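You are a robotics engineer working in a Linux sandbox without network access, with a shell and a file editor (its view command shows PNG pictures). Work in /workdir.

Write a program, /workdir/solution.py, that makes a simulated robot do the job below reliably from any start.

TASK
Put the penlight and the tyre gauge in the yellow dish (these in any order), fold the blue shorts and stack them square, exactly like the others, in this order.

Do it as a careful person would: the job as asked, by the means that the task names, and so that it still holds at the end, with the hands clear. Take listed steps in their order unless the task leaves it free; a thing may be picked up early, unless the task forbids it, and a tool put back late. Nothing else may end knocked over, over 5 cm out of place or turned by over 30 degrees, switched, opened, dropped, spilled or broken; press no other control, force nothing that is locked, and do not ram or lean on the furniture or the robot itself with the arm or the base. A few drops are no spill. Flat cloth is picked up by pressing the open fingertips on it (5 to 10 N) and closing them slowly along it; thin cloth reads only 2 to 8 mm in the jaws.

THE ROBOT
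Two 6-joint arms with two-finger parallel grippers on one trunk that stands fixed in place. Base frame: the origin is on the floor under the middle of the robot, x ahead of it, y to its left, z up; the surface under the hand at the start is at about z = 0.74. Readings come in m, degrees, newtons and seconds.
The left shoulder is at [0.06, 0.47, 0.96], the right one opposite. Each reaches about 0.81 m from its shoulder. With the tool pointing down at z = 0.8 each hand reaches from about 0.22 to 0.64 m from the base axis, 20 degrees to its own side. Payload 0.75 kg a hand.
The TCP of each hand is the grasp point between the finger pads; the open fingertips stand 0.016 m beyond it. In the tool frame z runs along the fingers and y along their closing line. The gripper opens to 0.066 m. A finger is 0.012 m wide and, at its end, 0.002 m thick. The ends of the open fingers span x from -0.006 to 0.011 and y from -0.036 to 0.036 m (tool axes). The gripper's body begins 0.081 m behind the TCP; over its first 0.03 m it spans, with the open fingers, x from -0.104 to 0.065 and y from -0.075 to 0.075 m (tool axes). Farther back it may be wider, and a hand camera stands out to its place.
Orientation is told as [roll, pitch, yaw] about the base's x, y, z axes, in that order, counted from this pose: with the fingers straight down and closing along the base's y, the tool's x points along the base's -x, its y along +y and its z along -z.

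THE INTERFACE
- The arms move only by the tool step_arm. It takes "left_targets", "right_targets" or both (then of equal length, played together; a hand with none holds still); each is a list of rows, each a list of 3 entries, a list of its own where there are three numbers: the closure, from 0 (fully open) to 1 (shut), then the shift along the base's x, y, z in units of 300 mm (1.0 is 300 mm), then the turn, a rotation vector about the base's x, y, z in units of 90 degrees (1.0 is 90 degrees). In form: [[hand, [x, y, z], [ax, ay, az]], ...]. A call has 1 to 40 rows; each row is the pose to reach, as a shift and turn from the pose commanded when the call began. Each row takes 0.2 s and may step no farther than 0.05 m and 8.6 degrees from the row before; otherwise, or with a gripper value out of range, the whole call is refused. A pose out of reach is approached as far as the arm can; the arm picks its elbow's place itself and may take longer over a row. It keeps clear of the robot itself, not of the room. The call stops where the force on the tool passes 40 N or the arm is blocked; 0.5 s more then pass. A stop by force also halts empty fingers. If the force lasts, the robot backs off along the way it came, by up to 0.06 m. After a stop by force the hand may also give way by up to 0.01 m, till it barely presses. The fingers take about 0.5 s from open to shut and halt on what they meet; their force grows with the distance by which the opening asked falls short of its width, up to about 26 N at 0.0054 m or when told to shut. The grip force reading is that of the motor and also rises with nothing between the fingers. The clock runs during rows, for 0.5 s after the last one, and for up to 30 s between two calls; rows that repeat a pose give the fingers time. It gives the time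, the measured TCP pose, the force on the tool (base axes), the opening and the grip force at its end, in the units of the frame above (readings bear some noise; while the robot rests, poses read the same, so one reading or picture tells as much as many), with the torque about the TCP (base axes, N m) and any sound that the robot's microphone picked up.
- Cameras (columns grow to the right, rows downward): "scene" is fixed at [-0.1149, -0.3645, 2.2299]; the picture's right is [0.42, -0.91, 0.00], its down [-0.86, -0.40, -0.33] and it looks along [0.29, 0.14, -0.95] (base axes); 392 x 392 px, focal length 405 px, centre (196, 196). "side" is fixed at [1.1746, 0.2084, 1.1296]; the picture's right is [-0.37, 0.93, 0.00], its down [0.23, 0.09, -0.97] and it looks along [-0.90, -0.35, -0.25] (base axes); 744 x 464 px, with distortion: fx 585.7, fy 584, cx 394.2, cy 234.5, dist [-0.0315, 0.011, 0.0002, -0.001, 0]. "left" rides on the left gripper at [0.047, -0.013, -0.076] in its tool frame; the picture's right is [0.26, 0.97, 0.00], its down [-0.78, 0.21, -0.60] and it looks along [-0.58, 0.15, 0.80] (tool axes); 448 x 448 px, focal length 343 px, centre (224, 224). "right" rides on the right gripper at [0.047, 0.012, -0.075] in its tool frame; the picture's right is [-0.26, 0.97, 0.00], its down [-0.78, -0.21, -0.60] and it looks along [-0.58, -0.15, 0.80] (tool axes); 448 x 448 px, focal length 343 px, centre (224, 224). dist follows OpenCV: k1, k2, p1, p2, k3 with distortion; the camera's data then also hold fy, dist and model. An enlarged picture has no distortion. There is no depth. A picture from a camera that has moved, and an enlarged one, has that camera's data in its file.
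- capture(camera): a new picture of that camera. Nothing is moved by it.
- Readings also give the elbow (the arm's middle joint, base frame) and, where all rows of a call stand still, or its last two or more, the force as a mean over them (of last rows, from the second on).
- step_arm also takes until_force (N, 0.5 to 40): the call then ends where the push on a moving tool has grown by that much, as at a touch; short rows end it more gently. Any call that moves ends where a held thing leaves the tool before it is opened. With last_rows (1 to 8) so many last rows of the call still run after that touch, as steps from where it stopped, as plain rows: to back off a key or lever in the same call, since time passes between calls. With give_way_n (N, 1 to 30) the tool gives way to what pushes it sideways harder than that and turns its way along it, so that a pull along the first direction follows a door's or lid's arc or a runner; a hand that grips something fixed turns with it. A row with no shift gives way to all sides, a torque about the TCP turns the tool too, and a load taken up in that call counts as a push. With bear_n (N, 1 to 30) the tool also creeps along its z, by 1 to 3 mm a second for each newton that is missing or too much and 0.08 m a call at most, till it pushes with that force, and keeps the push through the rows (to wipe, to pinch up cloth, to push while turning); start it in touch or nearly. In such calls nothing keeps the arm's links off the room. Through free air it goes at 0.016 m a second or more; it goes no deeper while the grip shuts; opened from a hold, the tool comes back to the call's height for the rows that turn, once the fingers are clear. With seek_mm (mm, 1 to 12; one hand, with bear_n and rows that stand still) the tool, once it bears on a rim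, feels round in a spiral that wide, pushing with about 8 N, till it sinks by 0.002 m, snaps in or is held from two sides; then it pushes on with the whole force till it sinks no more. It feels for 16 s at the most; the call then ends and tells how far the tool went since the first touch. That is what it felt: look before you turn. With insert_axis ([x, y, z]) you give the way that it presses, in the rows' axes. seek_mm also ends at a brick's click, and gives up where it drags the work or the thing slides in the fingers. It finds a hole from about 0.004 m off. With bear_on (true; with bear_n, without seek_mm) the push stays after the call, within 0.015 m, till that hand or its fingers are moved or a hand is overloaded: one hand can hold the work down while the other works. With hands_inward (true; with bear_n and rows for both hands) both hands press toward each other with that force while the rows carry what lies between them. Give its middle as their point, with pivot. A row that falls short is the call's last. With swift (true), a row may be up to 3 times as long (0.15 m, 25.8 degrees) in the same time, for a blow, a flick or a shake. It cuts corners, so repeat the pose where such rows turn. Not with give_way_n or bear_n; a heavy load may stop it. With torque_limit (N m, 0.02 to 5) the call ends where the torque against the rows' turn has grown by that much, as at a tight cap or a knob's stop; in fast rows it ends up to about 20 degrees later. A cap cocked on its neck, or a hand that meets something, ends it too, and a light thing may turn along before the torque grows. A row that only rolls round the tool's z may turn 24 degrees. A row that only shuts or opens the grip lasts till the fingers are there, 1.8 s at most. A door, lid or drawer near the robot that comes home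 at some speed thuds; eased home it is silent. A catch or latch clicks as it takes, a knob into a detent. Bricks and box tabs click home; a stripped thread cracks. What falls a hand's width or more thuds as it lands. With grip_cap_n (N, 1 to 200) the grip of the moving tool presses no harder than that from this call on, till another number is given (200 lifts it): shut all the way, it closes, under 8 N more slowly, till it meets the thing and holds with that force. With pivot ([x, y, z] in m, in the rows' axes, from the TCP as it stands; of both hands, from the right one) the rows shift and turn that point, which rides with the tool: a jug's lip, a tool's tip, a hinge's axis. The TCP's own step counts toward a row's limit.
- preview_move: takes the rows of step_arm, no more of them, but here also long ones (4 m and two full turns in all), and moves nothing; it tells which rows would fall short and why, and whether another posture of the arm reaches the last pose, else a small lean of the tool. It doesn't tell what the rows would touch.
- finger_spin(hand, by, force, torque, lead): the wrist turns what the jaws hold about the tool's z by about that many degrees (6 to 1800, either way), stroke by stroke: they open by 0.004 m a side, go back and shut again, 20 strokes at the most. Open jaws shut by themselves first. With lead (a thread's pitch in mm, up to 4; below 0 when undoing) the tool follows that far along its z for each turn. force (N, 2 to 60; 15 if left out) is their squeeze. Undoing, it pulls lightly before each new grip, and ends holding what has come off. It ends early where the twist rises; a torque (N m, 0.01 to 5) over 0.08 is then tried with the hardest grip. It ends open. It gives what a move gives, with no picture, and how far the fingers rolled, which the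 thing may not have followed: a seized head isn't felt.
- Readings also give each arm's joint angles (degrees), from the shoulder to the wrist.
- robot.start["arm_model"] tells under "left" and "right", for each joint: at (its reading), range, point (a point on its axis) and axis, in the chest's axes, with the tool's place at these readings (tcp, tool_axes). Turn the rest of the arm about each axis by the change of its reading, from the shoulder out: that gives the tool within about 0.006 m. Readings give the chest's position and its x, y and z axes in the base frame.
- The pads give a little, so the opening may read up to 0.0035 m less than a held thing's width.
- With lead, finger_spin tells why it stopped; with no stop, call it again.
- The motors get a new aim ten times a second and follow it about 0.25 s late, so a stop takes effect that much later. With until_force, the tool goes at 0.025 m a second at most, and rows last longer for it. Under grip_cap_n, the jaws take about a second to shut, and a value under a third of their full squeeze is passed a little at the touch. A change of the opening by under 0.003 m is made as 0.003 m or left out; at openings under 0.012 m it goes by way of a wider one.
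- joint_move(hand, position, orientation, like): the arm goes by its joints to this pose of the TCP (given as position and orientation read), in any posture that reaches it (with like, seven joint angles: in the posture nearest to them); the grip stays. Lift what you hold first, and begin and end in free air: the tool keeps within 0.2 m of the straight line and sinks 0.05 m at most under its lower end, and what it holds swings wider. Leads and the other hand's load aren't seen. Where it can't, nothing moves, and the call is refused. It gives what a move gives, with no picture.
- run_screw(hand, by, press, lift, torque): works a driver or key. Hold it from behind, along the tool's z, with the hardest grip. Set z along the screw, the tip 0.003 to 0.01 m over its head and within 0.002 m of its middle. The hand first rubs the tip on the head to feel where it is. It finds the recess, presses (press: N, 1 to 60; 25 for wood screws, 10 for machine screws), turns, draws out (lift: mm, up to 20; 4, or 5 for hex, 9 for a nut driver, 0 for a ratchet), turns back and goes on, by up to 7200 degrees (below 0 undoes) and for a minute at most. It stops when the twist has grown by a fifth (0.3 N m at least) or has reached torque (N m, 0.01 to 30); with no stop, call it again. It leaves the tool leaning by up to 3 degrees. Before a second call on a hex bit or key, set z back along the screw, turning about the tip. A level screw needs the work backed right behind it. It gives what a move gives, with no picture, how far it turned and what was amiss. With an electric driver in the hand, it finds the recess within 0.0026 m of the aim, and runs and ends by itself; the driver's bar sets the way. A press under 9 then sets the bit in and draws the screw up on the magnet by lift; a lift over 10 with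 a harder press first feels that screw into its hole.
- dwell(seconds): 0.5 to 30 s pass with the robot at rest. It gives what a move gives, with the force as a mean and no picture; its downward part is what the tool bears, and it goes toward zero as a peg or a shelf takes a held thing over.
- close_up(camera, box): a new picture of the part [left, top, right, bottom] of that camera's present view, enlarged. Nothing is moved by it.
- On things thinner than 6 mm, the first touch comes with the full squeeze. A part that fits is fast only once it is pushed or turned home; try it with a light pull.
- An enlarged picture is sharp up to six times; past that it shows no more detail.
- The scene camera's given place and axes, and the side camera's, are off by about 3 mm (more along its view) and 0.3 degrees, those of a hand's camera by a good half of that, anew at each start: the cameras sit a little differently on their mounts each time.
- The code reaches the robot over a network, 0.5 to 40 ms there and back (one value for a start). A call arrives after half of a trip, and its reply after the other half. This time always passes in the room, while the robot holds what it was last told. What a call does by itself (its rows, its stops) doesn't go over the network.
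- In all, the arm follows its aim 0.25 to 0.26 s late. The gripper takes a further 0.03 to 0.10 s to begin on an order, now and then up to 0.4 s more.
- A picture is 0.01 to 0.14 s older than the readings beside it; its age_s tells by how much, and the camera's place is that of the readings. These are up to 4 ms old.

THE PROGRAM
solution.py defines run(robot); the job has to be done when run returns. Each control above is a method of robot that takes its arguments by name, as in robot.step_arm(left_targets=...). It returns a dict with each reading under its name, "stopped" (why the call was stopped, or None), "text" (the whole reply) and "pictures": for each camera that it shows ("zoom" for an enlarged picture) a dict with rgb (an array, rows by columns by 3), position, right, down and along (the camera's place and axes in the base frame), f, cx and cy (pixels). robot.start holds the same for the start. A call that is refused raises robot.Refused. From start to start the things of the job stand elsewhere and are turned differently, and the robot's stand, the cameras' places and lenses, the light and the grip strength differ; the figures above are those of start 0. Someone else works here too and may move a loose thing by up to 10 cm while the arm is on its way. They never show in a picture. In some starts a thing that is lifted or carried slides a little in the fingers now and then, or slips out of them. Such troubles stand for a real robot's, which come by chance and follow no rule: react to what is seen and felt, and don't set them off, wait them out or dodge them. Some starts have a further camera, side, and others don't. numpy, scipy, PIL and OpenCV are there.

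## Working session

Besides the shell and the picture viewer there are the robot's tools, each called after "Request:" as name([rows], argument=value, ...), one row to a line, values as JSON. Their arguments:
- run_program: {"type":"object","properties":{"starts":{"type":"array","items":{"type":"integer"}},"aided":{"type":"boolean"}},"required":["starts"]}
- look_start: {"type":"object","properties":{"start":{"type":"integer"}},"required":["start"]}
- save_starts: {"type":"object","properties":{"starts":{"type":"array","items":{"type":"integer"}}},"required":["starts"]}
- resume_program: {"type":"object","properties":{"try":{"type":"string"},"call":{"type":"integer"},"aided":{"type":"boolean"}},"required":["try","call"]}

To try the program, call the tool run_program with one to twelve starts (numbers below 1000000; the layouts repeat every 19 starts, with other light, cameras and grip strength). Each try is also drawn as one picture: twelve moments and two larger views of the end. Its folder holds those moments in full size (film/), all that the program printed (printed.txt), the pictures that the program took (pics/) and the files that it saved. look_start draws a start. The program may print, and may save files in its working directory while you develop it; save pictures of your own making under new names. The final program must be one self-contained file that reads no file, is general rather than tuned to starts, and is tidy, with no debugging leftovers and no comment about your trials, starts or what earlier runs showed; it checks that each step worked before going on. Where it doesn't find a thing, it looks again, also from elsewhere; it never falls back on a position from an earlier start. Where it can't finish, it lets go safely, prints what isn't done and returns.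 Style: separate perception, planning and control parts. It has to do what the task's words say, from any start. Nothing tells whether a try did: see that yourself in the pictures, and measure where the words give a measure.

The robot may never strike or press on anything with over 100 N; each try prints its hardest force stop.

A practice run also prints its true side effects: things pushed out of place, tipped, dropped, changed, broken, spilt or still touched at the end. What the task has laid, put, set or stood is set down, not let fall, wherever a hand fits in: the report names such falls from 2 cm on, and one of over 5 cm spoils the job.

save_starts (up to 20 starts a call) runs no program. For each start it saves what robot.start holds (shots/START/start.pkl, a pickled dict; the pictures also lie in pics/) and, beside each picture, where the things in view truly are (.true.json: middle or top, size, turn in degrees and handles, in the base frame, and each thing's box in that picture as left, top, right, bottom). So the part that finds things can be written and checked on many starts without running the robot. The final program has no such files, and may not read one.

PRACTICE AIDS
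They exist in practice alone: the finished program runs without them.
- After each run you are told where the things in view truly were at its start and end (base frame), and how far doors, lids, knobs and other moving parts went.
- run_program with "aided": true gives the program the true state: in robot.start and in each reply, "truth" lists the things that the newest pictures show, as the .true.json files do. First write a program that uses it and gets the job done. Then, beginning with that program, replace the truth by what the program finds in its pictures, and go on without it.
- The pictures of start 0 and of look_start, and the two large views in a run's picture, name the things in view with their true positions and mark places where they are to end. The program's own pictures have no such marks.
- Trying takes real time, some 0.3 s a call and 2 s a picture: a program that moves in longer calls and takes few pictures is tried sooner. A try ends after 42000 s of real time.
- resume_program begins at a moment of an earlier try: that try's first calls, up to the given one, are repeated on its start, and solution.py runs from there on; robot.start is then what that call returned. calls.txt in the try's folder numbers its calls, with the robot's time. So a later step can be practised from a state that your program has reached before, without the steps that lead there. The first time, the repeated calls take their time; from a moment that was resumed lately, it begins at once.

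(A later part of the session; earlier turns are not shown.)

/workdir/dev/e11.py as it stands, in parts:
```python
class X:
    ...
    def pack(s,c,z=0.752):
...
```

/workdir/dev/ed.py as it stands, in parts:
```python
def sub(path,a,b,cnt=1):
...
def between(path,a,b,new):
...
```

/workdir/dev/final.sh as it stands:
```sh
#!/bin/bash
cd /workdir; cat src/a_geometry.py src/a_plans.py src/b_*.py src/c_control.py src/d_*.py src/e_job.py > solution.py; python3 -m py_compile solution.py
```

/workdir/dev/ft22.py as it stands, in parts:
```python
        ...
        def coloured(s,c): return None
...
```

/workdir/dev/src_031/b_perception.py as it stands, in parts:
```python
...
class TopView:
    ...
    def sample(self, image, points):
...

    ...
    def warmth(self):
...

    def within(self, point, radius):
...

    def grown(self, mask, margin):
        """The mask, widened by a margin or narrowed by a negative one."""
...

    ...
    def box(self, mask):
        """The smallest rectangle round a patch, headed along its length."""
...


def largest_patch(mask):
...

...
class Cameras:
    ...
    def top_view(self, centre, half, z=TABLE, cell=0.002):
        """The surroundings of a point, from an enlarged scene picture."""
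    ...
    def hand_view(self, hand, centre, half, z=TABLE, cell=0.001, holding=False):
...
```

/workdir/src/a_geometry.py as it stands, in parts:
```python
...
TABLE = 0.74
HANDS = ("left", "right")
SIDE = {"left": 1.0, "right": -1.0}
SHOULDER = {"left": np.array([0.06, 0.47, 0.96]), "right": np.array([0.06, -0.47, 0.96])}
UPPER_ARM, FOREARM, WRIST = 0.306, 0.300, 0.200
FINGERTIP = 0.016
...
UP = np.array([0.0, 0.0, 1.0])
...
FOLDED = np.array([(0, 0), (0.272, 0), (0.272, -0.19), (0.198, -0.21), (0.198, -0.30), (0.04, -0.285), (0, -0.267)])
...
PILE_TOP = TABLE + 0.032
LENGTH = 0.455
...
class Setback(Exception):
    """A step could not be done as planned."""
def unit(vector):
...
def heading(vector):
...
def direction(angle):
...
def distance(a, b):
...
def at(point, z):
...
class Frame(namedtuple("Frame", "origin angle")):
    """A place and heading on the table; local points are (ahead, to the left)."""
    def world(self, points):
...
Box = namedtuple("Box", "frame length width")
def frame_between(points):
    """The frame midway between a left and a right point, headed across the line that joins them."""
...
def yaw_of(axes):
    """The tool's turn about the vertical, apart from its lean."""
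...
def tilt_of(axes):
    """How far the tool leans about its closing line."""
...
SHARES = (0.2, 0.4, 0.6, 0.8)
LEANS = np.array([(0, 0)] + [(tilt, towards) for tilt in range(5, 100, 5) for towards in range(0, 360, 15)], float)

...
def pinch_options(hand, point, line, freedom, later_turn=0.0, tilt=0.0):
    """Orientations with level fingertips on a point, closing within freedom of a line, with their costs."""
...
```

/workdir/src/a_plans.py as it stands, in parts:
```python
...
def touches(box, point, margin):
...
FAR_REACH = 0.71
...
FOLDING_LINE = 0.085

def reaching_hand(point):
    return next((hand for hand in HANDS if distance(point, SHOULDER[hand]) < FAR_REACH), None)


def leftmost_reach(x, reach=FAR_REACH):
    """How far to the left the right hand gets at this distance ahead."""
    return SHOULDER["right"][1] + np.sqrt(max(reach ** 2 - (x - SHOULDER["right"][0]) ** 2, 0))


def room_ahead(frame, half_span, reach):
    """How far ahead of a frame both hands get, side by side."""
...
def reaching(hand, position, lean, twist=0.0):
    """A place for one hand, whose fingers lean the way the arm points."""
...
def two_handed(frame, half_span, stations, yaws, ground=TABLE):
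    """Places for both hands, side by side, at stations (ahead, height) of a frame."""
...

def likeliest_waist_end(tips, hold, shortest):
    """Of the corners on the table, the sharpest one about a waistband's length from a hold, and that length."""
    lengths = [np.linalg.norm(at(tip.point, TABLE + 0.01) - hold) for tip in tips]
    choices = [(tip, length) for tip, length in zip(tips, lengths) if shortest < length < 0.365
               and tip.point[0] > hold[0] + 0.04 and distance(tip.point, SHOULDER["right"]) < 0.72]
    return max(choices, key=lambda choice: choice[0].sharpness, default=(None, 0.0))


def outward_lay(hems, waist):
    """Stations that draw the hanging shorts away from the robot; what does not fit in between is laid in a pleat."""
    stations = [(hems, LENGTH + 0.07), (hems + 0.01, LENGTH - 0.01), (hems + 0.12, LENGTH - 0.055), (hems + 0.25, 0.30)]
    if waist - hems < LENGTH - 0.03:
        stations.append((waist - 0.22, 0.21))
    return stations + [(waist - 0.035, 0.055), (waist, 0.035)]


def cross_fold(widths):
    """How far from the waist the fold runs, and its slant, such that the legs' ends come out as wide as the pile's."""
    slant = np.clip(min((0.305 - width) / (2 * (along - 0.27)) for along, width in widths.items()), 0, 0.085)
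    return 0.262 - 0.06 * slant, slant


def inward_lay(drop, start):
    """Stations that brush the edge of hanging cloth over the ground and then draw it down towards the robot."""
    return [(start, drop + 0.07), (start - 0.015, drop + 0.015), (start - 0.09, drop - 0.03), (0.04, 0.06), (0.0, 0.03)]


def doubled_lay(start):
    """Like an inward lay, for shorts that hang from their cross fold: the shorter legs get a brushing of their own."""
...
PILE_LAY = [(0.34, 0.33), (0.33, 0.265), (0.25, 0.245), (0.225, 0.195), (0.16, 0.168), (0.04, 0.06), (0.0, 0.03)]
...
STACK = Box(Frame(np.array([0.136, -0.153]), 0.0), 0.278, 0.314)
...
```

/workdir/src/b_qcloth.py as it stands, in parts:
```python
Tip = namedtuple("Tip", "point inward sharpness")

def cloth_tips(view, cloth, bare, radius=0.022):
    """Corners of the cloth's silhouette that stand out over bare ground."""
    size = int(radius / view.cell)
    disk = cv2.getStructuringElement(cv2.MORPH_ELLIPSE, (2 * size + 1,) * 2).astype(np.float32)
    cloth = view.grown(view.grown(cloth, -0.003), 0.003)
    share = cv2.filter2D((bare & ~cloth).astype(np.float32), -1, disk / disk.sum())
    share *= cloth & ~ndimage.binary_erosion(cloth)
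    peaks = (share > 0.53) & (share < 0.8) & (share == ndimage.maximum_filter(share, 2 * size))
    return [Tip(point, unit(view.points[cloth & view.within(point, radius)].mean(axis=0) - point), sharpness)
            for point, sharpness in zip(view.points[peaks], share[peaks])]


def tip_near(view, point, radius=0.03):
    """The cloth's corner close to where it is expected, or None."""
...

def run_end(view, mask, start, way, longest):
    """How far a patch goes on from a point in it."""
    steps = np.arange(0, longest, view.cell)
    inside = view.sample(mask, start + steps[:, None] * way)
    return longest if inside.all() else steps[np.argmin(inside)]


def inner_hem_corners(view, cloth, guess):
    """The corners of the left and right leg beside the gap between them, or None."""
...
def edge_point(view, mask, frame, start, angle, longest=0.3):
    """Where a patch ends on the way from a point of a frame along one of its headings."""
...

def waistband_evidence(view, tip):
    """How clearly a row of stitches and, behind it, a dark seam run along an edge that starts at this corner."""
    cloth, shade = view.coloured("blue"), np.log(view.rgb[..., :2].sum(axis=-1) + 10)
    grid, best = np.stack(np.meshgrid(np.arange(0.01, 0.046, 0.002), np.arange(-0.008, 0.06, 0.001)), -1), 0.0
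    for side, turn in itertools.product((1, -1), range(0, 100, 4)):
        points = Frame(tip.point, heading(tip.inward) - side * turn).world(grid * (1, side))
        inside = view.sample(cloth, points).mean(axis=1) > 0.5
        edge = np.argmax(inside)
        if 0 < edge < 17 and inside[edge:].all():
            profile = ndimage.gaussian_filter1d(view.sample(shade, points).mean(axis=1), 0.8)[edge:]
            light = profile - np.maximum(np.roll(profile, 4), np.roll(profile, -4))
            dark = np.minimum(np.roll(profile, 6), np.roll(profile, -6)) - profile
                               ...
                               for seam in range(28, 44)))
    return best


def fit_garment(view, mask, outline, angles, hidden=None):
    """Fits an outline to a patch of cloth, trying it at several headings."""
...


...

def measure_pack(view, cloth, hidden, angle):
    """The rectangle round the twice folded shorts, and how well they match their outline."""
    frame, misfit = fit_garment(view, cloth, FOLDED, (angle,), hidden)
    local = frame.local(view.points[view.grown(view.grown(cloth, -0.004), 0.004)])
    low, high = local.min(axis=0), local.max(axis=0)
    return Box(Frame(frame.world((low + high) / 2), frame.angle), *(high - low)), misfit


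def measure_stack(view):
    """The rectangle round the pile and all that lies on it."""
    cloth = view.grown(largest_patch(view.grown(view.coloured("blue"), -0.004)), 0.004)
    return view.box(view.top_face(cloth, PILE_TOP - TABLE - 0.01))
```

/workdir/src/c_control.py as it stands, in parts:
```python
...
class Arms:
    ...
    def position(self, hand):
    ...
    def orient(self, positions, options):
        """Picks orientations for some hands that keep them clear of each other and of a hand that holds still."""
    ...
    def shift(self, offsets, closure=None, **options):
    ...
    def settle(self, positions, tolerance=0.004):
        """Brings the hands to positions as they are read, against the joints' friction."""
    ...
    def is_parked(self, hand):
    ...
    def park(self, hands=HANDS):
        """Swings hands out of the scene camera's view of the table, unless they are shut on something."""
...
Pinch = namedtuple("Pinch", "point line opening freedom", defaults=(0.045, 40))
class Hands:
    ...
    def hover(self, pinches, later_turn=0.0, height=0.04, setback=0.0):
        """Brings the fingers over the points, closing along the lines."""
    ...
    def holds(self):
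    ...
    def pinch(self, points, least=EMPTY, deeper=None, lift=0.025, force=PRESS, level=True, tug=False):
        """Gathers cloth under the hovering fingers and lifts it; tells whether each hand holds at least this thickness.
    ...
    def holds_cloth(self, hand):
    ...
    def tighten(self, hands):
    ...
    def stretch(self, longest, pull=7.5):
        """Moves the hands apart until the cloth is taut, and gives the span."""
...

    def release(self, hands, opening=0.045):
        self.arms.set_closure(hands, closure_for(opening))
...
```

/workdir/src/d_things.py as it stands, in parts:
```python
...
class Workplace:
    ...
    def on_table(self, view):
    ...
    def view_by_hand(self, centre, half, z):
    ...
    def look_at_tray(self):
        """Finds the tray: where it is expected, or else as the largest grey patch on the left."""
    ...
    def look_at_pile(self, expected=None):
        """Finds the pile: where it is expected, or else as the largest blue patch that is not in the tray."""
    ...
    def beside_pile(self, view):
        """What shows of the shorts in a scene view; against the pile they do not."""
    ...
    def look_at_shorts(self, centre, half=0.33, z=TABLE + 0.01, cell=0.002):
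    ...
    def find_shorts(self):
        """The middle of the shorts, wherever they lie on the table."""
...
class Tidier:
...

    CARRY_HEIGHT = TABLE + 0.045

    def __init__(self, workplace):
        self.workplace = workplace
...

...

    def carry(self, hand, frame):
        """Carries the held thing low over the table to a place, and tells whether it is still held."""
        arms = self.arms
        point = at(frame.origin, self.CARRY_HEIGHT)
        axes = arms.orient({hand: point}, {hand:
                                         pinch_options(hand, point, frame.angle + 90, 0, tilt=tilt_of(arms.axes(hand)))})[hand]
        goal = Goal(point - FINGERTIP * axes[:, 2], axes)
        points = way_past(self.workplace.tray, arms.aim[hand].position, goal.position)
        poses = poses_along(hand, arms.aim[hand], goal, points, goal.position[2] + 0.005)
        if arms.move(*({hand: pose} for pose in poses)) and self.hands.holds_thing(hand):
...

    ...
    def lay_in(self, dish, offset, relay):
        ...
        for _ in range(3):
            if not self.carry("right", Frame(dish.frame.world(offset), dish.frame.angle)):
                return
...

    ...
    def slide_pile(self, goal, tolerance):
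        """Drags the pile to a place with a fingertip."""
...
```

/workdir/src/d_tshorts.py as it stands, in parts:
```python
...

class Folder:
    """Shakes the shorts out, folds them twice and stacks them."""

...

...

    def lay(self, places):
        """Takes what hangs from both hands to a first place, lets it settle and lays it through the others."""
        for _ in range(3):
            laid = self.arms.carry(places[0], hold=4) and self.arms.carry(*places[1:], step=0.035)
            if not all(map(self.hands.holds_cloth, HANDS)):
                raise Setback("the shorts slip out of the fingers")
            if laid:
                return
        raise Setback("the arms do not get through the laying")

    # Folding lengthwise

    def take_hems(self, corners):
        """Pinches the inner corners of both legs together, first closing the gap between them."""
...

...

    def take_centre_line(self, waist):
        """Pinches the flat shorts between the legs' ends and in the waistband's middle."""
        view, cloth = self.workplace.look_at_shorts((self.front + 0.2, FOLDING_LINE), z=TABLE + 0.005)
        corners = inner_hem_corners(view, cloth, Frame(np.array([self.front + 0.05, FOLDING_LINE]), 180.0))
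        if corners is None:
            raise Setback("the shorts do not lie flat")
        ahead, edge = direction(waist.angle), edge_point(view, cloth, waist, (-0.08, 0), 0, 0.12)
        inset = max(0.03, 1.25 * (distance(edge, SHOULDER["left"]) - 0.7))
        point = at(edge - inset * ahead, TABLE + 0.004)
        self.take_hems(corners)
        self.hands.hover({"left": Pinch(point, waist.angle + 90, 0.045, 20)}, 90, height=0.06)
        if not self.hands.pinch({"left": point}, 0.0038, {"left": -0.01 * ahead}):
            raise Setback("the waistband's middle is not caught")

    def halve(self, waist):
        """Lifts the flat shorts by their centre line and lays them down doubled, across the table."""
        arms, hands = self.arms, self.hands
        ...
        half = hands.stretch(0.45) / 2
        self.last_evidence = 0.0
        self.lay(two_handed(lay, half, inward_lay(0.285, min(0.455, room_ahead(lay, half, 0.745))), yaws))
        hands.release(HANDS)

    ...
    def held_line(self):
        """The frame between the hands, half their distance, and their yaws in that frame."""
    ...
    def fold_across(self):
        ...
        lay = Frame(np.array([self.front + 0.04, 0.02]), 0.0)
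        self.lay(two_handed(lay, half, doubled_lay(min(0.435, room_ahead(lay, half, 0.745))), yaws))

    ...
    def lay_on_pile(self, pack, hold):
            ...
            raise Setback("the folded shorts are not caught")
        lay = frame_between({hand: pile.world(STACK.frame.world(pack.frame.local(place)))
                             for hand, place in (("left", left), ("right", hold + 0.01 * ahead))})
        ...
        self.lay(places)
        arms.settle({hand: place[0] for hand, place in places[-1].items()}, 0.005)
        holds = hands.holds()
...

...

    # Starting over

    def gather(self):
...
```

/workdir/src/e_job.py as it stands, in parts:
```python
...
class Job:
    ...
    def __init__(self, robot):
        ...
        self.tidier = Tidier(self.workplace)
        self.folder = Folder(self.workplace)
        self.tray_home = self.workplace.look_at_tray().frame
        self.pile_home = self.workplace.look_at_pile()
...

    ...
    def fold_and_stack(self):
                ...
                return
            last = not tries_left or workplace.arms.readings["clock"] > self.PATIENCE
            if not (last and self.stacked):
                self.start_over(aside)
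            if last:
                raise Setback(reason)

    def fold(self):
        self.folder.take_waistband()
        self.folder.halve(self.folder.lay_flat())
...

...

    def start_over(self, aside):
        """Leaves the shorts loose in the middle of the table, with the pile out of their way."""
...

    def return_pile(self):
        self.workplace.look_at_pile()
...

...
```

View /workdir/view/a.png

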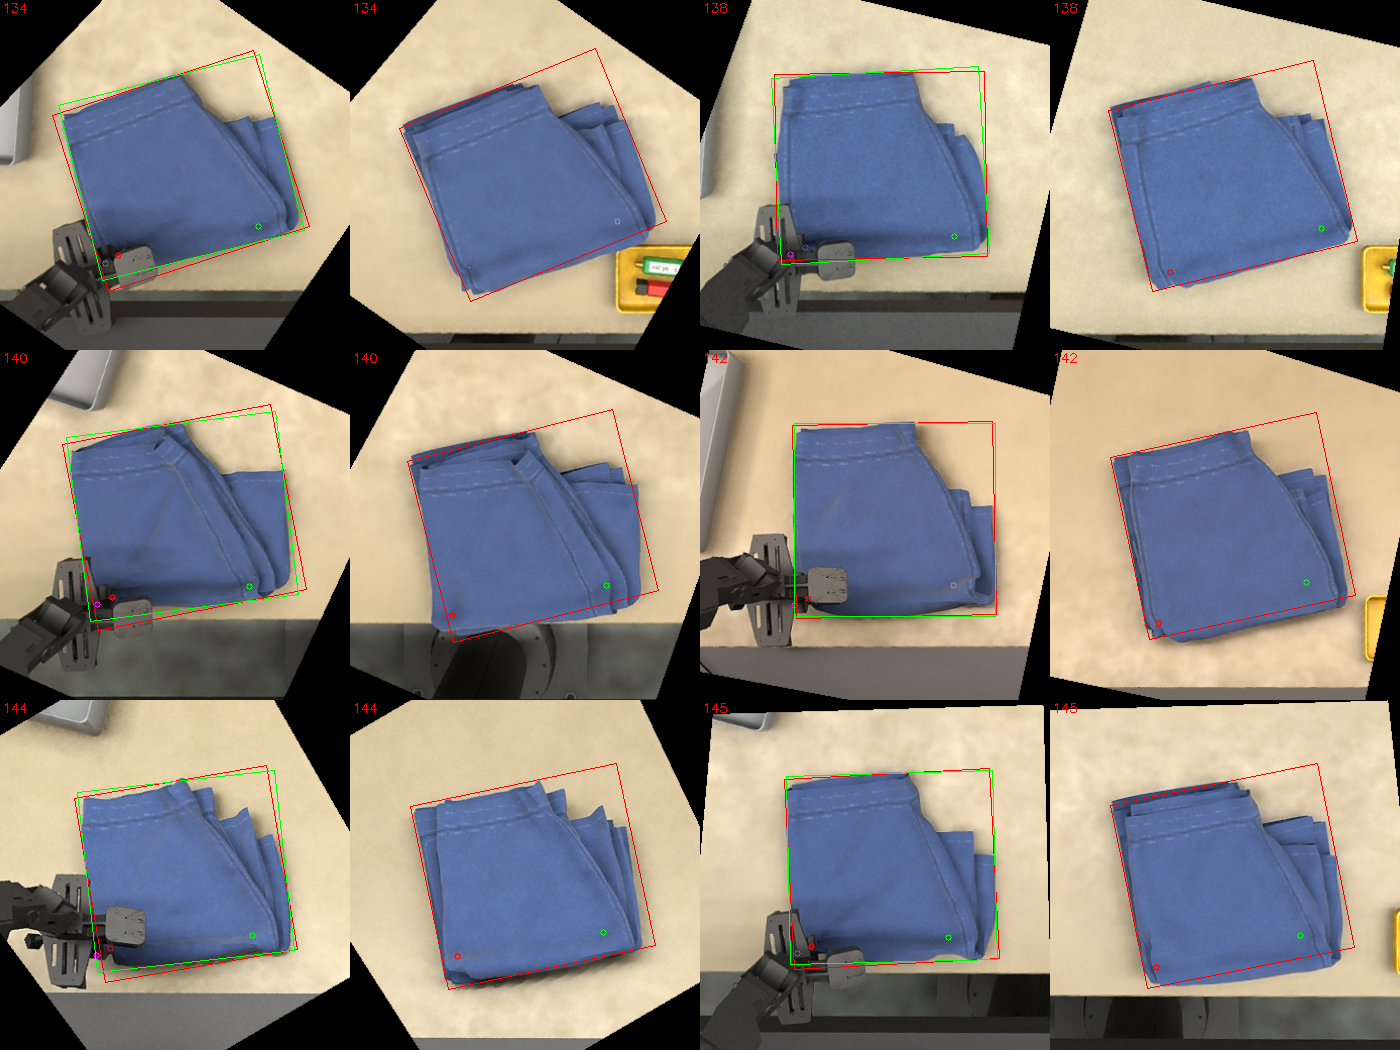

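```bash
cd /workdir; cp -r src dev/src_032; cat > dev/p33.py <<'EOF'
exec(open('/workdir/dev/ed.py').read())
# geometry
sub('a_geometry.py','SIDE = {"left": 1.0, "right": -1.0}\n','SIDE = {"left": 1.0, "right": -1.0}\nOTHER = {"left": "right", "right": "left"}\n')
sub('a_geometry.py','range(5, 100, 5)','range(5, 120, 5)')
# plans
between('a_plans.py','def reaching_hand(point):','def leftmost_reach','')
between('a_plans.py','def likeliest_waist_end','def cross_fold','''def likeliest_waist_end(tips, hold, shortest):
    """Of the corners on the table, one that stands out about a waistband's length from a hold, and that length."""
    lengths = [np.linalg.norm(at(tip.point, TABLE + 0.01) - hold) for tip in tips]
    choices = [(tip.sharpness + tip.point[0] - 2 * abs(length - 0.31), tip, length) for tip, length in zip(tips, lengths)
               if shortest < length < 0.365 and tip.point[0] > hold[0] + 0.04 and tip.point[1] < hold[1] + 0.01]
    return max(choices, key=lambda choice: choice[0], default=(0.0, None, 0.0))[1:]


def nearest_waist_ends(tips):
    """The nearest two corners that lie side by side a waistband's width apart, one for each hand, or None."""
    pairs = [{"left": left, "right": right} for left, right in itertools.permutations(tips, 2)
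             if 0.28 < distance(left.point, right.point) < 0.41 and left.point[1] - right.point[1] > 0.25]
    return min(pairs, key=lambda pair: sum(tip.point[0] - 0.3 * tip.sharpness for tip in pair.values()), default=None)


def drawing_out(edge):
    """Stations that drag the lower edge of the hanging shorts away from the robot, to this distance ahead."""
    start = max(edge - 0.08, 0.245)
    return [(start, LENGTH + 0.07), (start + 0.01, LENGTH - 0.01), (start + 0.12, LENGTH - 0.055), (edge + 0.275, 0.30)]


def outward_lay(hems, waist):
    """Stations that lay the shorts out between two distances ahead; what does not fit in between is laid in a pleat."""
    pleat = [(waist - 0.22, 0.21)] if waist - hems < LENGTH - 0.045 else []
    return drawing_out(hems) + pleat + [(waist - 0.035, 0.055), (waist, 0.035)]


''')
# perception
between('b_qcloth.py','def waistband_evidence','def fit_garment','')
sub('b_qcloth.py','def run_end(','''def farthest_tip(view, cloth, way):
    """Where the cloth's silhouette reaches farthest in a direction, or None if there is none."""
    cloth = view.grown(largest_patch(view.grown(cloth, -0.003)), 0.003)
    point = max(view.points[cloth], key=lambda point: point @ way, default=None)
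    return None if point is None else Tip(point, inward_at(view, cloth, point, 0.025), 1.0)


def run_end(''')
sub('b_qcloth.py','''    return [Tip(point, unit(view.points[cloth & view.within(point, radius)].mean(axis=0) - point), sharpness)
            for point, sharpness in zip(view.points[peaks], share[peaks])]
''','''    return [Tip(point, inward_at(view, cloth, point, radius), sharpness)
            for point, sharpness in zip(view.points[peaks], share[peaks])]
''')
sub('b_qcloth.py','def cloth_tips(','''def inward_at(view, cloth, point, radius):
    return unit(view.points[cloth & view.within(point, radius)].mean(axis=0) - point)


def cloth_tips(''')
between('b_qcloth.py','def measure_pack','def measure_stack','''def measure_pack(view, cloth, hidden, angle):
    """The tightest rectangle round the twice folded shorts, and how well they match their outline."""
    points, boxes = view.points[view.grown(view.grown(cloth, -0.004), 0.004)], []
    for frame in (Frame(np.zeros(2), angle + turn) for turn in np.arange(-7, 7.1, 0.5)):
        local = frame.local(points)
        low, high = local.min(axis=0), local.max(axis=0)
        boxes.append(Box(Frame(frame.world((low + high) / 2), frame.angle), *(high - low)))
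    return min(boxes, key=lambda box: box.length + box.width), fit_garment(view, cloth, FOLDED, (angle,), hidden)[1]


''')
# things
sub('d_things.py','''    CARRY_HEIGHT = TABLE + 0.045

''','')
sub('d_things.py','''    def carry(self, hand, frame):
        """Carries the held thing low over the table to a place, and tells whether it is still held."""
        arms = self.arms
        point = at(frame.origin, self.CARRY_HEIGHT)
        axes = arms.orient({hand: point}, {hand:
                                         pinch_options(hand, point, frame.angle + 90, 0, tilt=tilt_of(arms.axes(hand)))})[hand]
''','''    def carry(self, hand, frame, height=0.045):
        """Carries the held thing low over the table to a place, and tells whether it is still held."""
        arms, point = self.arms, at(frame.origin, TABLE + height)
        options = pinch_options(hand, point, frame.angle + 90, 0, tilt=tilt_of(arms.axes(hand)))
        axes = arms.orient({hand: point}, {hand: options})[hand]
''')
sub('d_things.py','points, goal.position[2] + 0.005)','points, TABLE + 0.05 + FINGERTIP)')
sub('d_things.py','Frame(dish.frame.world(offset), dish.frame.angle)):','Frame(dish.frame.world(offset), dish.frame.angle), 0.088):')
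# control
sub('c_control.py','''    def release(self, hands''','''    def lay(self, places):
        """Takes what hangs from both hands to a first place, lets it settle and lays it through the others."""
        for _ in range(3):
            laid = self.arms.carry(places[0], hold=4) and self.arms.carry(*places[1:], step=0.035)
            if not all(map(self.holds_cloth, HANDS)):
                raise Setback("the shorts slip out of the fingers")
            if laid:
                return
        raise Setback("the arms do not get through the laying")

    def release(self, hands''')
# shorts
between('d_tshorts.py','class Folder:','    def take_hems(','''WIDE_HOLD = {"left": -20, "right": 20}


class Spreader:
    """Gets the shorts from a heap, or from a fold gone wrong, to a hold on both ends of their waistband."""

    TWISTS = (15, -55, -100, -25, -130, -75)

    def __init__(self, workplace):
        self.workplace = workplace
        self.arms, self.hands, self.cameras = workplace.arms, workplace.hands, workplace.cameras
        self.near, self.front = workplace.table.near, workplace.table.front

    def take_waistband(self):
        if not self.gather() and touches(self.workplace.tray, self.workplace.find_shorts(), 0.0):
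            if any(map(self.take_corner_from_tray, (False, True))) and self.take_second_corner():
                return
        self.take_farthest_corners()
        if not self.take_trailing_waistband():
            raise Setback("the waistband is not found")

    def gather(self):
        """Leaves the cloth in one hand at most, and tells which."""
        arms, hands = self.arms, self.hands
        holding = [hand for hand in HANDS if hands.holds_cloth(hand)]
        if len(holding) == 2:
            self.hand_over("left")
        for hand in HANDS:
            if hand not in holding and not arms.is_parked(hand):
                hands.release([hand])
        arms.park()
        return holding[0] if holding else None

    def hand_over(self, keeper):
        """Lets the cloth hang from one hand, and frees the other where the cloth has little way to swing."""
        other, span, x = OTHER[keeper], self.hands.span(), self.front + 0.09
        self.arms.carry({**reaching(keeper, (x, 0.09 * SIDE[keeper], TABLE + 0.6), 80),
                         **reaching(other, (x, (0.2 * span + 0.04) * SIDE[other], TABLE + 0.6 - 0.65 * span), 0)})
        self.hands.release([other])
        self.arms.park([other])

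    def take_anywhere(self, hand, point, ground):
        point = at(point, ground + 0.007)
        self.hands.hover({hand: Pinch(point, 0.0, 0.045, 90)}, height=0.08)
        if not self.hands.pinch({hand: point}, level=False):
            raise Setback("the shorts are not caught")

    def pick_up(self):
        """Takes the loose shorts near their edge with the hand that reaches them better, and tells which."""
        view, cloth = self.workplace.look_at_shorts(self.workplace.find_shorts(), 0.4)
        points = view.points[view.grown(cloth, -0.025) & (view.points[..., 0] > self.front)]
        hand, point = min(((hand, point) for hand in HANDS for point in points[::20]),
                          key=lambda choice: abs(distance(choice[1], SHOULDER[choice[0]]) - 0.45))
        self.take_anywhere(hand, point, TABLE)
        return hand

    def raise_clear(self, hand):
        """Lifts the cloth straight up from where the hand holds it, and on till it hangs free."""
        arms = self.arms
        start = arms.position(hand)
        arms.carry({hand: (at(start, max(start[2], TABLE + 0.36)), yaw_of(arms.aim[hand].axes))})
        self.hands.tighten([hand])
        arms.carry(reaching(hand, (0.5, (0.25 if hand == "left" else -0.1), TABLE + 0.65), 60))

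    def pinch_tip(self, hand, tip):
        """Pinches a corner that lies on the table; the hand's own camera has a say in where it is."""
        point = at(tip.point + 0.017 * tip.inward, TABLE + 0.004)
        try:
            self.hands.hover({hand: Pinch(point, heading(tip.inward) + 35 * SIDE[hand], 0.045, 40)}, height=0.05)
        except Setback:
            return False
        seen = tip_near(self.cameras.hand_view(hand, tip.point, 0.07, TABLE + 0.009), tip.point) or tip
        return self.pinch_or_leave(hand, point + at(seen.point - tip.point, 0) / 2)

    def pinch_or_leave(self, hand, point):
        if self.hands.pinch({hand: point}, level=False):
            return True
        self.hands.release([hand])
        self.arms.park([hand])
        return False

    def hangs_by_waist(self):
        """Lifts both pinches, and tells whether they are a waistband's width apart."""
        self.arms.carry({hand: ((0.46, 0.14 * SIDE[hand], TABLE + 0.56), WIDE_HOLD[hand]) for hand in HANDS})
        span = self.hands.stretch(0.38)
        return 0.3 < span < 0.365 and all(map(self.hands.holds_cloth, HANDS))

    # From the end of the waistband that shows in the tray

    def take_corner_from_tray(self, by_hand):
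        tray, z = self.workplace.look_at_tray(), TABLE + 0.012
        view = self.cameras.top_view(tray.frame.origin, 0.2, z, 0.0012)
        wall = tray.frame.world([(-0.1, tray.width / 2), (0, tray.width / 2)])
        if by_hand or not view.sample(view.framed, wall).all():
            view = self.workplace.view_by_hand(wall.mean(axis=0), 0.15, z)
        tips = cloth_tips(view, largest_patch(view.coloured("blue")), view.seen, 0.014)
        if not tips:
            return False
        corner = max(tips, key=lambda tip: tray.frame.local(tip.point) @ (-0.35, 1)).point
        inset = 0.026 * unit(tray.frame.world((0.02, 0.01)) - corner)
        self.hands.hover({"left": Pinch(at(corner + inset, z - 0.005), tray.frame.angle + 90, 0.045, 10)}, height=0.05)
        seen = tip_near(self.cameras.hand_view("left", corner, 0.07, z), corner)
        return seen is not None and self.pinch_or_leave("left", at(seen.point + inset, z - 0.005))

    def take_second_corner(self):
        """Trails the shorts from the left hand till the right has the waistband's other end, and tells whether it has."""
        self.raise_clear("left")
        for count, twist in enumerate(self.TWISTS):
            if not self.hands.holds_cloth("left"):
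                break
            self.trail_from_corner(twist, 0.05 if count else 0.075)
            tip = self.second_corner()
            if tip and self.pinch_tip("right", tip):
                if self.hangs_by_waist():
                    return True
                self.gather()
        return False

    def trail_from_corner(self, twist, overshoot):
        """Lets the shorts hang from the left hand and draws them sideways onto the table."""
        x = max(0.34, self.near + 0.05)
        start, end = -leftmost_reach(x, 0.63), leftmost_reach(x + 0.13, 0.685) + overshoot
        self.arms.carry(reaching("left", (x, start, TABLE + 0.63), 85, twist), hold=3)
        self.arms.carry(reaching("left", (x, start + 0.02, TABLE + 0.53), 60, twist),
                        reaching("left", (x + 0.01, end, TABLE + 0.285), 0, twist))

    def second_corner(self):
        """The waistband's other end, where it lies free beyond the trailing cloth, or None."""
        for lowered in (False, True):
            hand = self.arms.position("left")
            view = self.cameras.top_view(hand[:2] + (0.08, -0.08), 0.2, TABLE + 0.01, 0.0015)
            tips = cloth_tips(view, view.coloured("blue"), view.warmth() > 0.4 * self.workplace.warmth)
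            tip, length = likeliest_waist_end(tips, hand, 0.27 if lowered else 0.285)
            if lowered or length < 0.335:
                return tip
            self.arms.shift({"left": -0.03 * UP})

    # From anywhere

    def take_farthest_corners(self):
        """Hands the shorts on by whatever hangs lowest, which leads to the outer corners of both legs."""
        holder = self.gather() or self.pick_up()
        self.raise_clear(holder)
        for count in range(8):
            if not self.hands.holds_cloth(holder):
                break
            tail = self.draw_out_tail(holder)
            if tail and self.pinch_tip(OTHER[holder], tail):
                half = self.hands.span() / 2
                self.arms.carry(*two_handed(Frame(np.array([self.front + 0.12, 0.0]), 0.0), half, [(0, 0.5)], WIDE_HOLD))
                if self.hands.stretch(0.72) > 0.66 - 0.008 * count and all(map(self.hands.holds_cloth, HANDS)):
                    return
                if all(map(self.hands.holds_cloth, HANDS)):
                    self.hand_over(OTHER[holder])
                holder = self.gather() or holder
        raise Setback("the legs' corners are not found")

    def draw_out_tail(self, holder):
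        """Brushes the hanging shorts over the table, ever lower, till their lowest corner trails; gives it or None."""
        x, side = max(0.36, self.near + 0.1), SIDE[holder]
        for height in (0.55, 0.47, 0.39, 0.31):
            start = -side * leftmost_reach(x, 0.585 if height > 0.5 else 0.63)
            self.arms.carry(reaching(holder, (x, start, TABLE + height + 0.18), 100), hold=4)
            self.arms.carry(reaching(holder, (x, 0.3 * side, TABLE + height), 70), step=0.035)
            view = self.cameras.top_view((x, 0.03 * side), 0.23, TABLE + 0.005, 0.0015)
            beneath = self.workplace.on_table(view) & (np.abs(view.points[..., 0] - x) < 0.13)
            tail = farthest_tip(view, self.workplace.beside_pile(view) & beneath, (0.0, -side))
            if tail and side * tail.point[1] < 0.12 and tail.point[0] > self.front:
                return tail
        return None

    def take_trailing_waistband(self):
        """Lays the shorts down from their legs' corners and takes the ends of the edge that trails; tells whether it has."""
        frame, edge = Frame(np.array([0.0, 0.015]), 0.0), self.front + 0.055
        stations = drawing_out(edge) + [(min(edge + 0.42, room_ahead(frame, 0.25, FAR_REACH)), 0.04)]
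        self.hands.lay(two_handed(frame, 0.25, stations, WIDE_HOLD, TABLE + 0.02))
        self.hands.release(HANDS)
        view, cloth = self.workplace.look_at_shorts(frame.world((edge + 0.13, 0)), cell=0.0015)
        ends = nearest_waist_ends([tip for tip in cloth_tips(view, cloth, view.seen) if self.front < tip.point[0] < edge + 0.15])
        return ends and all(self.pinch_tip(hand, ends[hand]) for hand in HANDS) and self.hangs_by_waist()

    # Out of the way

    def take_off_pile(self):
        """Moves the shorts from the pile's top, or from near it, to the left, and keeps hold of them."""
        if self.gather() == "right":
            self.put_down()
        if not self.hands.holds_cloth("left"):
            try:
                self.take_anywhere("left", self.workplace.find_shorts(), TABLE)
            except Setback:
                self.take_anywhere("left", self.workplace.pile.world((0.09, -0.07)), PILE_TOP)
        self.raise_clear("left")
        self.arms.carry(*(reaching("left", (self.front + 0.16, y, TABLE + height), lean)
                          for y, height, lean in ((0.22, 0.6, 60), (0.3, 0.05, 0))))

    def put_down(self):
        """Lays what is held in the middle of the table, well away from its edge."""
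        hand = self.gather()
        if hand:
            self.raise_clear(hand)
            if self.arms.carry(*(reaching(hand, (self.front + ahead, y * SIDE[hand], TABLE + height), lean)
                                 for ahead, y, height, lean in ((0.14, 0.05, 0.6, 80), (0.24, 0.12, 0.05, 0)))):
                self.hands.release([hand])


class Folder:
    """Lays the shorts out from their waistband, folds them twice and stacks them."""

    def __init__(self, workplace):
        self.workplace = workplace
        self.arms, self.hands, self.cameras = workplace.arms, workplace.hands, workplace.cameras
        self.near, self.front = workplace.table.near, workplace.table.front

    # Folding lengthwise

    def look_at_hems(self):
        view, cloth = self.workplace.look_at_shorts((self.front + 0.2, FOLDING_LINE), z=TABLE + 0.005)
        return view, cloth, inner_hem_corners(view, cloth, Frame(np.array([self.front + 0.05, FOLDING_LINE]), 180.0))

    def lay_flat(self):
        """Draws the shorts out on the table till their legs end side by side; gives the frame between the waistband's ends."""
        frame, half = Frame(np.array([0.0, FOLDING_LINE]), 0.0), self.hands.span() / 2
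        for again in range(3):
            stations = outward_lay(self.near + 0.045 + 0.012 * again, room_ahead(frame, half, FAR_REACH + 0.005))
            if again:
                self.arms.carry(*two_handed(frame, half, [(0.55, LENGTH + 0.1)], WIDE_HOLD))
            self.hands.lay(two_handed(frame, half, stations, WIDE_HOLD))
            corners = self.look_at_hems()[2]
            if corners is not None and corners[:, 0].min() > self.near + 0.015 and np.ptp(corners[:, 0]) < 0.035 + 0.01 * again:
                waist = frame_between(self.hands.holds())
                self.hands.release(HANDS)
                return waist
        raise Setback("the shorts do not lie flat")

''')
between('d_tshorts.py','    def take_centre_line','    def halve(','''    def take_centre_line(self, waist):
        """Pinches the flat shorts in the waistband's middle, lifts any pleat out of them and pinches the legs' ends."""
        view, cloth, corners = self.look_at_hems()
        if corners is None:
            raise Setback("the shorts do not lie flat")
        ahead, edge = direction(waist.angle), edge_point(view, cloth, waist, (-0.08, 0), 0, 0.12)
        inset = max(0.03, 1.25 * (distance(edge, SHOULDER["left"]) - 0.7))
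        point = at(edge - inset * ahead, TABLE + 0.004)
        self.hands.hover({"left": Pinch(point, waist.angle + 90, 0.045, 20)}, 90, height=0.06)
        if not self.hands.pinch({"left": point}, 0.0038, {"left": -0.01 * ahead}):
            raise Setback("the waistband's middle is not caught")
        pleat = max(LENGTH - 0.02 - distance(edge, corners.mean(axis=0)), 0.0)
        self.arms.carry({"left": (point + (0.04 + 0.9 * pleat) * UP, yaw_of(self.arms.aim["left"].axes))}, step=0.03)
        self.take_hems(corners)

''')
sub('d_tshorts.py','''        self.last_evidence = 0.0
        self.lay(two_handed(lay, half, inward_lay''','''        hands.lay(two_handed(lay, half, inward_lay''')
sub('d_tshorts.py','        self.lay(two_handed(lay, half, doubled_lay','        self.hands.lay(two_handed(lay, half, doubled_lay')
between('d_tshorts.py','        lay = frame_between({hand: pile.world','        arms.settle({hand: place[0]','''        goals = {hand: pile.world(STACK.frame.world(pack.frame.local(place) + (0.005, 0)))
                 for hand, place in (("left", left), ("right", hold + 0.01 * ahead))}
        lay = frame_between(goals)
        held, half, yaws = self.held_line()
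        arms.carry(*two_handed(held, half, [(0.02, 0.1), (0.05, 0.25), (0.05, 0.34)], yaws))
        arms.carry(*two_handed(lay, half, [(0.15, 0.37)], yaws))
        half = hands.stretch(0.26) / 2 - 0.002
        lay = Frame(Frame(goals["left"], lay.angle).world((0, -half)), lay.angle)
        room = room_ahead(lay, half, 0.745)
        places = two_handed(lay, half, [(min(ahead, room), height) for ahead, height in PILE_LAY], yaws, PILE_TOP + 0.006)
        hands.lay(places)
''')
between('d_tshorts.py','''
    # Starting over''',None,'')
# job
sub('e_job.py','        self.folder = Folder(self.workplace)\n','        self.spreader = Spreader(self.workplace)\n        self.folder = Folder(self.workplace)\n')
sub('e_job.py','''            last = not tries_left or workplace.arms.readings["clock"] > self.PATIENCE
            if not (last and self.stacked):
                self.start_over(aside)
            if last:
                raise Setback(reason)
''','''            last = not tries_left or workplace.arms.readings["clock"] > self.PATIENCE
            if self.pile_fetched and not (last and self.stacked):
                self.make_room(aside)
            if last:
                self.spreader.put_down()
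                raise Setback(reason)
''')
sub('e_job.py','self.folder.take_waistband()','self.spreader.take_waistband()')
between('e_job.py','    def start_over','    def return_pile','''    def make_room(self, aside):
        """Parts the shorts from the pile, and moves the pile out of their way again."""
        self.spreader.take_off_pile()
        self.stacked = False
        self.workplace.look_at_pile()
        self.tidier.slide_pile(aside, 0.03)
        self.pile_fetched = False

''')
EOF
python3 dev/p33.py && dev/final.sh && cat dev/ft22.py | head -120
```

```text
exec(open('/workdir/dev/fake.py').read())
import pickle; PILES=pickle.load(open('/workdir/dev/piles.pkl','rb'))
TR={2:(.665,.421,-2),4:(.6,.48,8),8:(.64,.48,0),13:(.645,.47,-6)}
for i in (map(int,sys.argv[1:]) if sys.argv[1:] else range(19)):
    f=Fake(i); r=Spy(f); log('=====',i); T=truth(i); w=Workplace(r); dish=Box(Frame(np.array(T['yellow dish inside']['top'][:2]),90.),.15,.104)
    t=T.get('grey laundry tray'); t=(*t['centre'][:2],t['yaw']) if t else TR[i]; tray=Box(Frame(np.array(t[:2]),t[2]),.3,.23); g=tray_aside(w.table,tray)
    w.tray=home=tray; w.pile=Frame(*PILES[i]); a=w.arms; Td=Tidier(w); w.look_for=lambda n:dish
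    def las(*x,**k): a.park(); return None,None
    w.look_at_shorts=las
    seq=iter([tray,tray._replace(frame=g)]); w.look_at_tray=lambda:next(seq); tray=tray._replace(frame=g)
    def lp(goal=None): a.park(); w.pile=goal or w.pile
    w.look_at_pile=lp; tip_near=lambda v,p:Tip(p,None,1); line=FOLDING_LINE; pa=pile_aside(w.table,w.pile,dish); E=[]
    def go(name,fn):
        log('STAGE',name)
        try: return fn()
        except Exception as ex:
            import traceback; E.append(name+':'+repr(ex)+str([l.name for l in traceback.extract_tb(ex.__traceback__)][2:5]))
    go('room',lambda:(Td.slide_tray(g),Td.slide_pile(pa,0.03))); F=Folder(w)
    go('corner',lambda:F.pinch_tip('left',Tip(tray.frame.world((-0.05,0.105)),np.array([0,-1.]),1),0.747,0.026,t[2]+90,10))
    F.second_corner=lambda:Tip(a.position('left')[:2]+(0.115,-0.075),direction(160),1); w.hands.stretch=lambda l,p=0:{0.38:0.335,0.45:0.41,0.26:0.205}.get(l)
    go('spread',lambda:F.spread_waistband(3)); sp=w.hands.span; w.hands.span=lambda:0.33; waist=go('flat',F.lay_flat); w.hands.span=sp
    gaps=iter([.06,.06,.04,.01,.01,.01])
    def ih(v,c,g): x=next(gaps)/2; return np.array([(F.front+.015,line-.028-x),(F.front+.015,line-.028+x)])
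    inner_hem_corners=ih
    class V:
        def coloured(s,c): return None
    w.cameras.hand_view=lambda *x,**k:V()
    edge_point=lambda v,c,fr,*x:fr.world((0.005,0))
    go('halve',lambda:F.halve(waist))
    x0=max(F.near+0.035,0.275)-0.03
    measure_strip=lambda v,c:(Frame(np.array([x0,0.235]),-90.),0.); strip_edge=lambda v,c,s,al,side:0. if side<0 else 0.245+0.1*(al-0.16)
    def cp(aside,hold):
        a.park(); fr=Frame(aside.world((0.105,-0.02)),aside.angle); return Box(fr,.28,.305),hold[:2]+(-0.012,0)
    F.check_pack=cp; S=stacking_place(w.table,dish)
    go('across',F.fold_across); x=go('aside',lambda:F.set_aside(S)); go('fetch',lambda:Td.slide_pile(S,0.02))
    if x: H=go('stack',lambda:F.lay_on_pile(*x))
    a.park(); go('back',lambda:F.take_back(H)); x=go('aside',lambda:F.set_aside(S)); H=go('stack',lambda:F.lay_on_pile(*x)); a.park()
    def nf(): a.park(); raise Setback('x')
    w.find_shorts=nf
    go('off',F.take_off_pile); go('down',F.put_down); a.park()
    go('rpinch',lambda:F.pinch_tip('right',Tip(np.array([.45,-.15]),np.array([0,1.]),1),0.744,0.017,55,40)); go('rdown',F.put_down); a.park()
    seq=iter([tray,home]); go('tray',lambda:Td.slide_tray(home.frame)); a.park()
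    print(i,round(f.t),np.array(w.table).round(2),waist.origin.round(2),S,(pa.origin-PILES[i][0]).round(2),'room',round(room_ahead(frame_between(H),0.1,0.745),2),E,flush=True)
```

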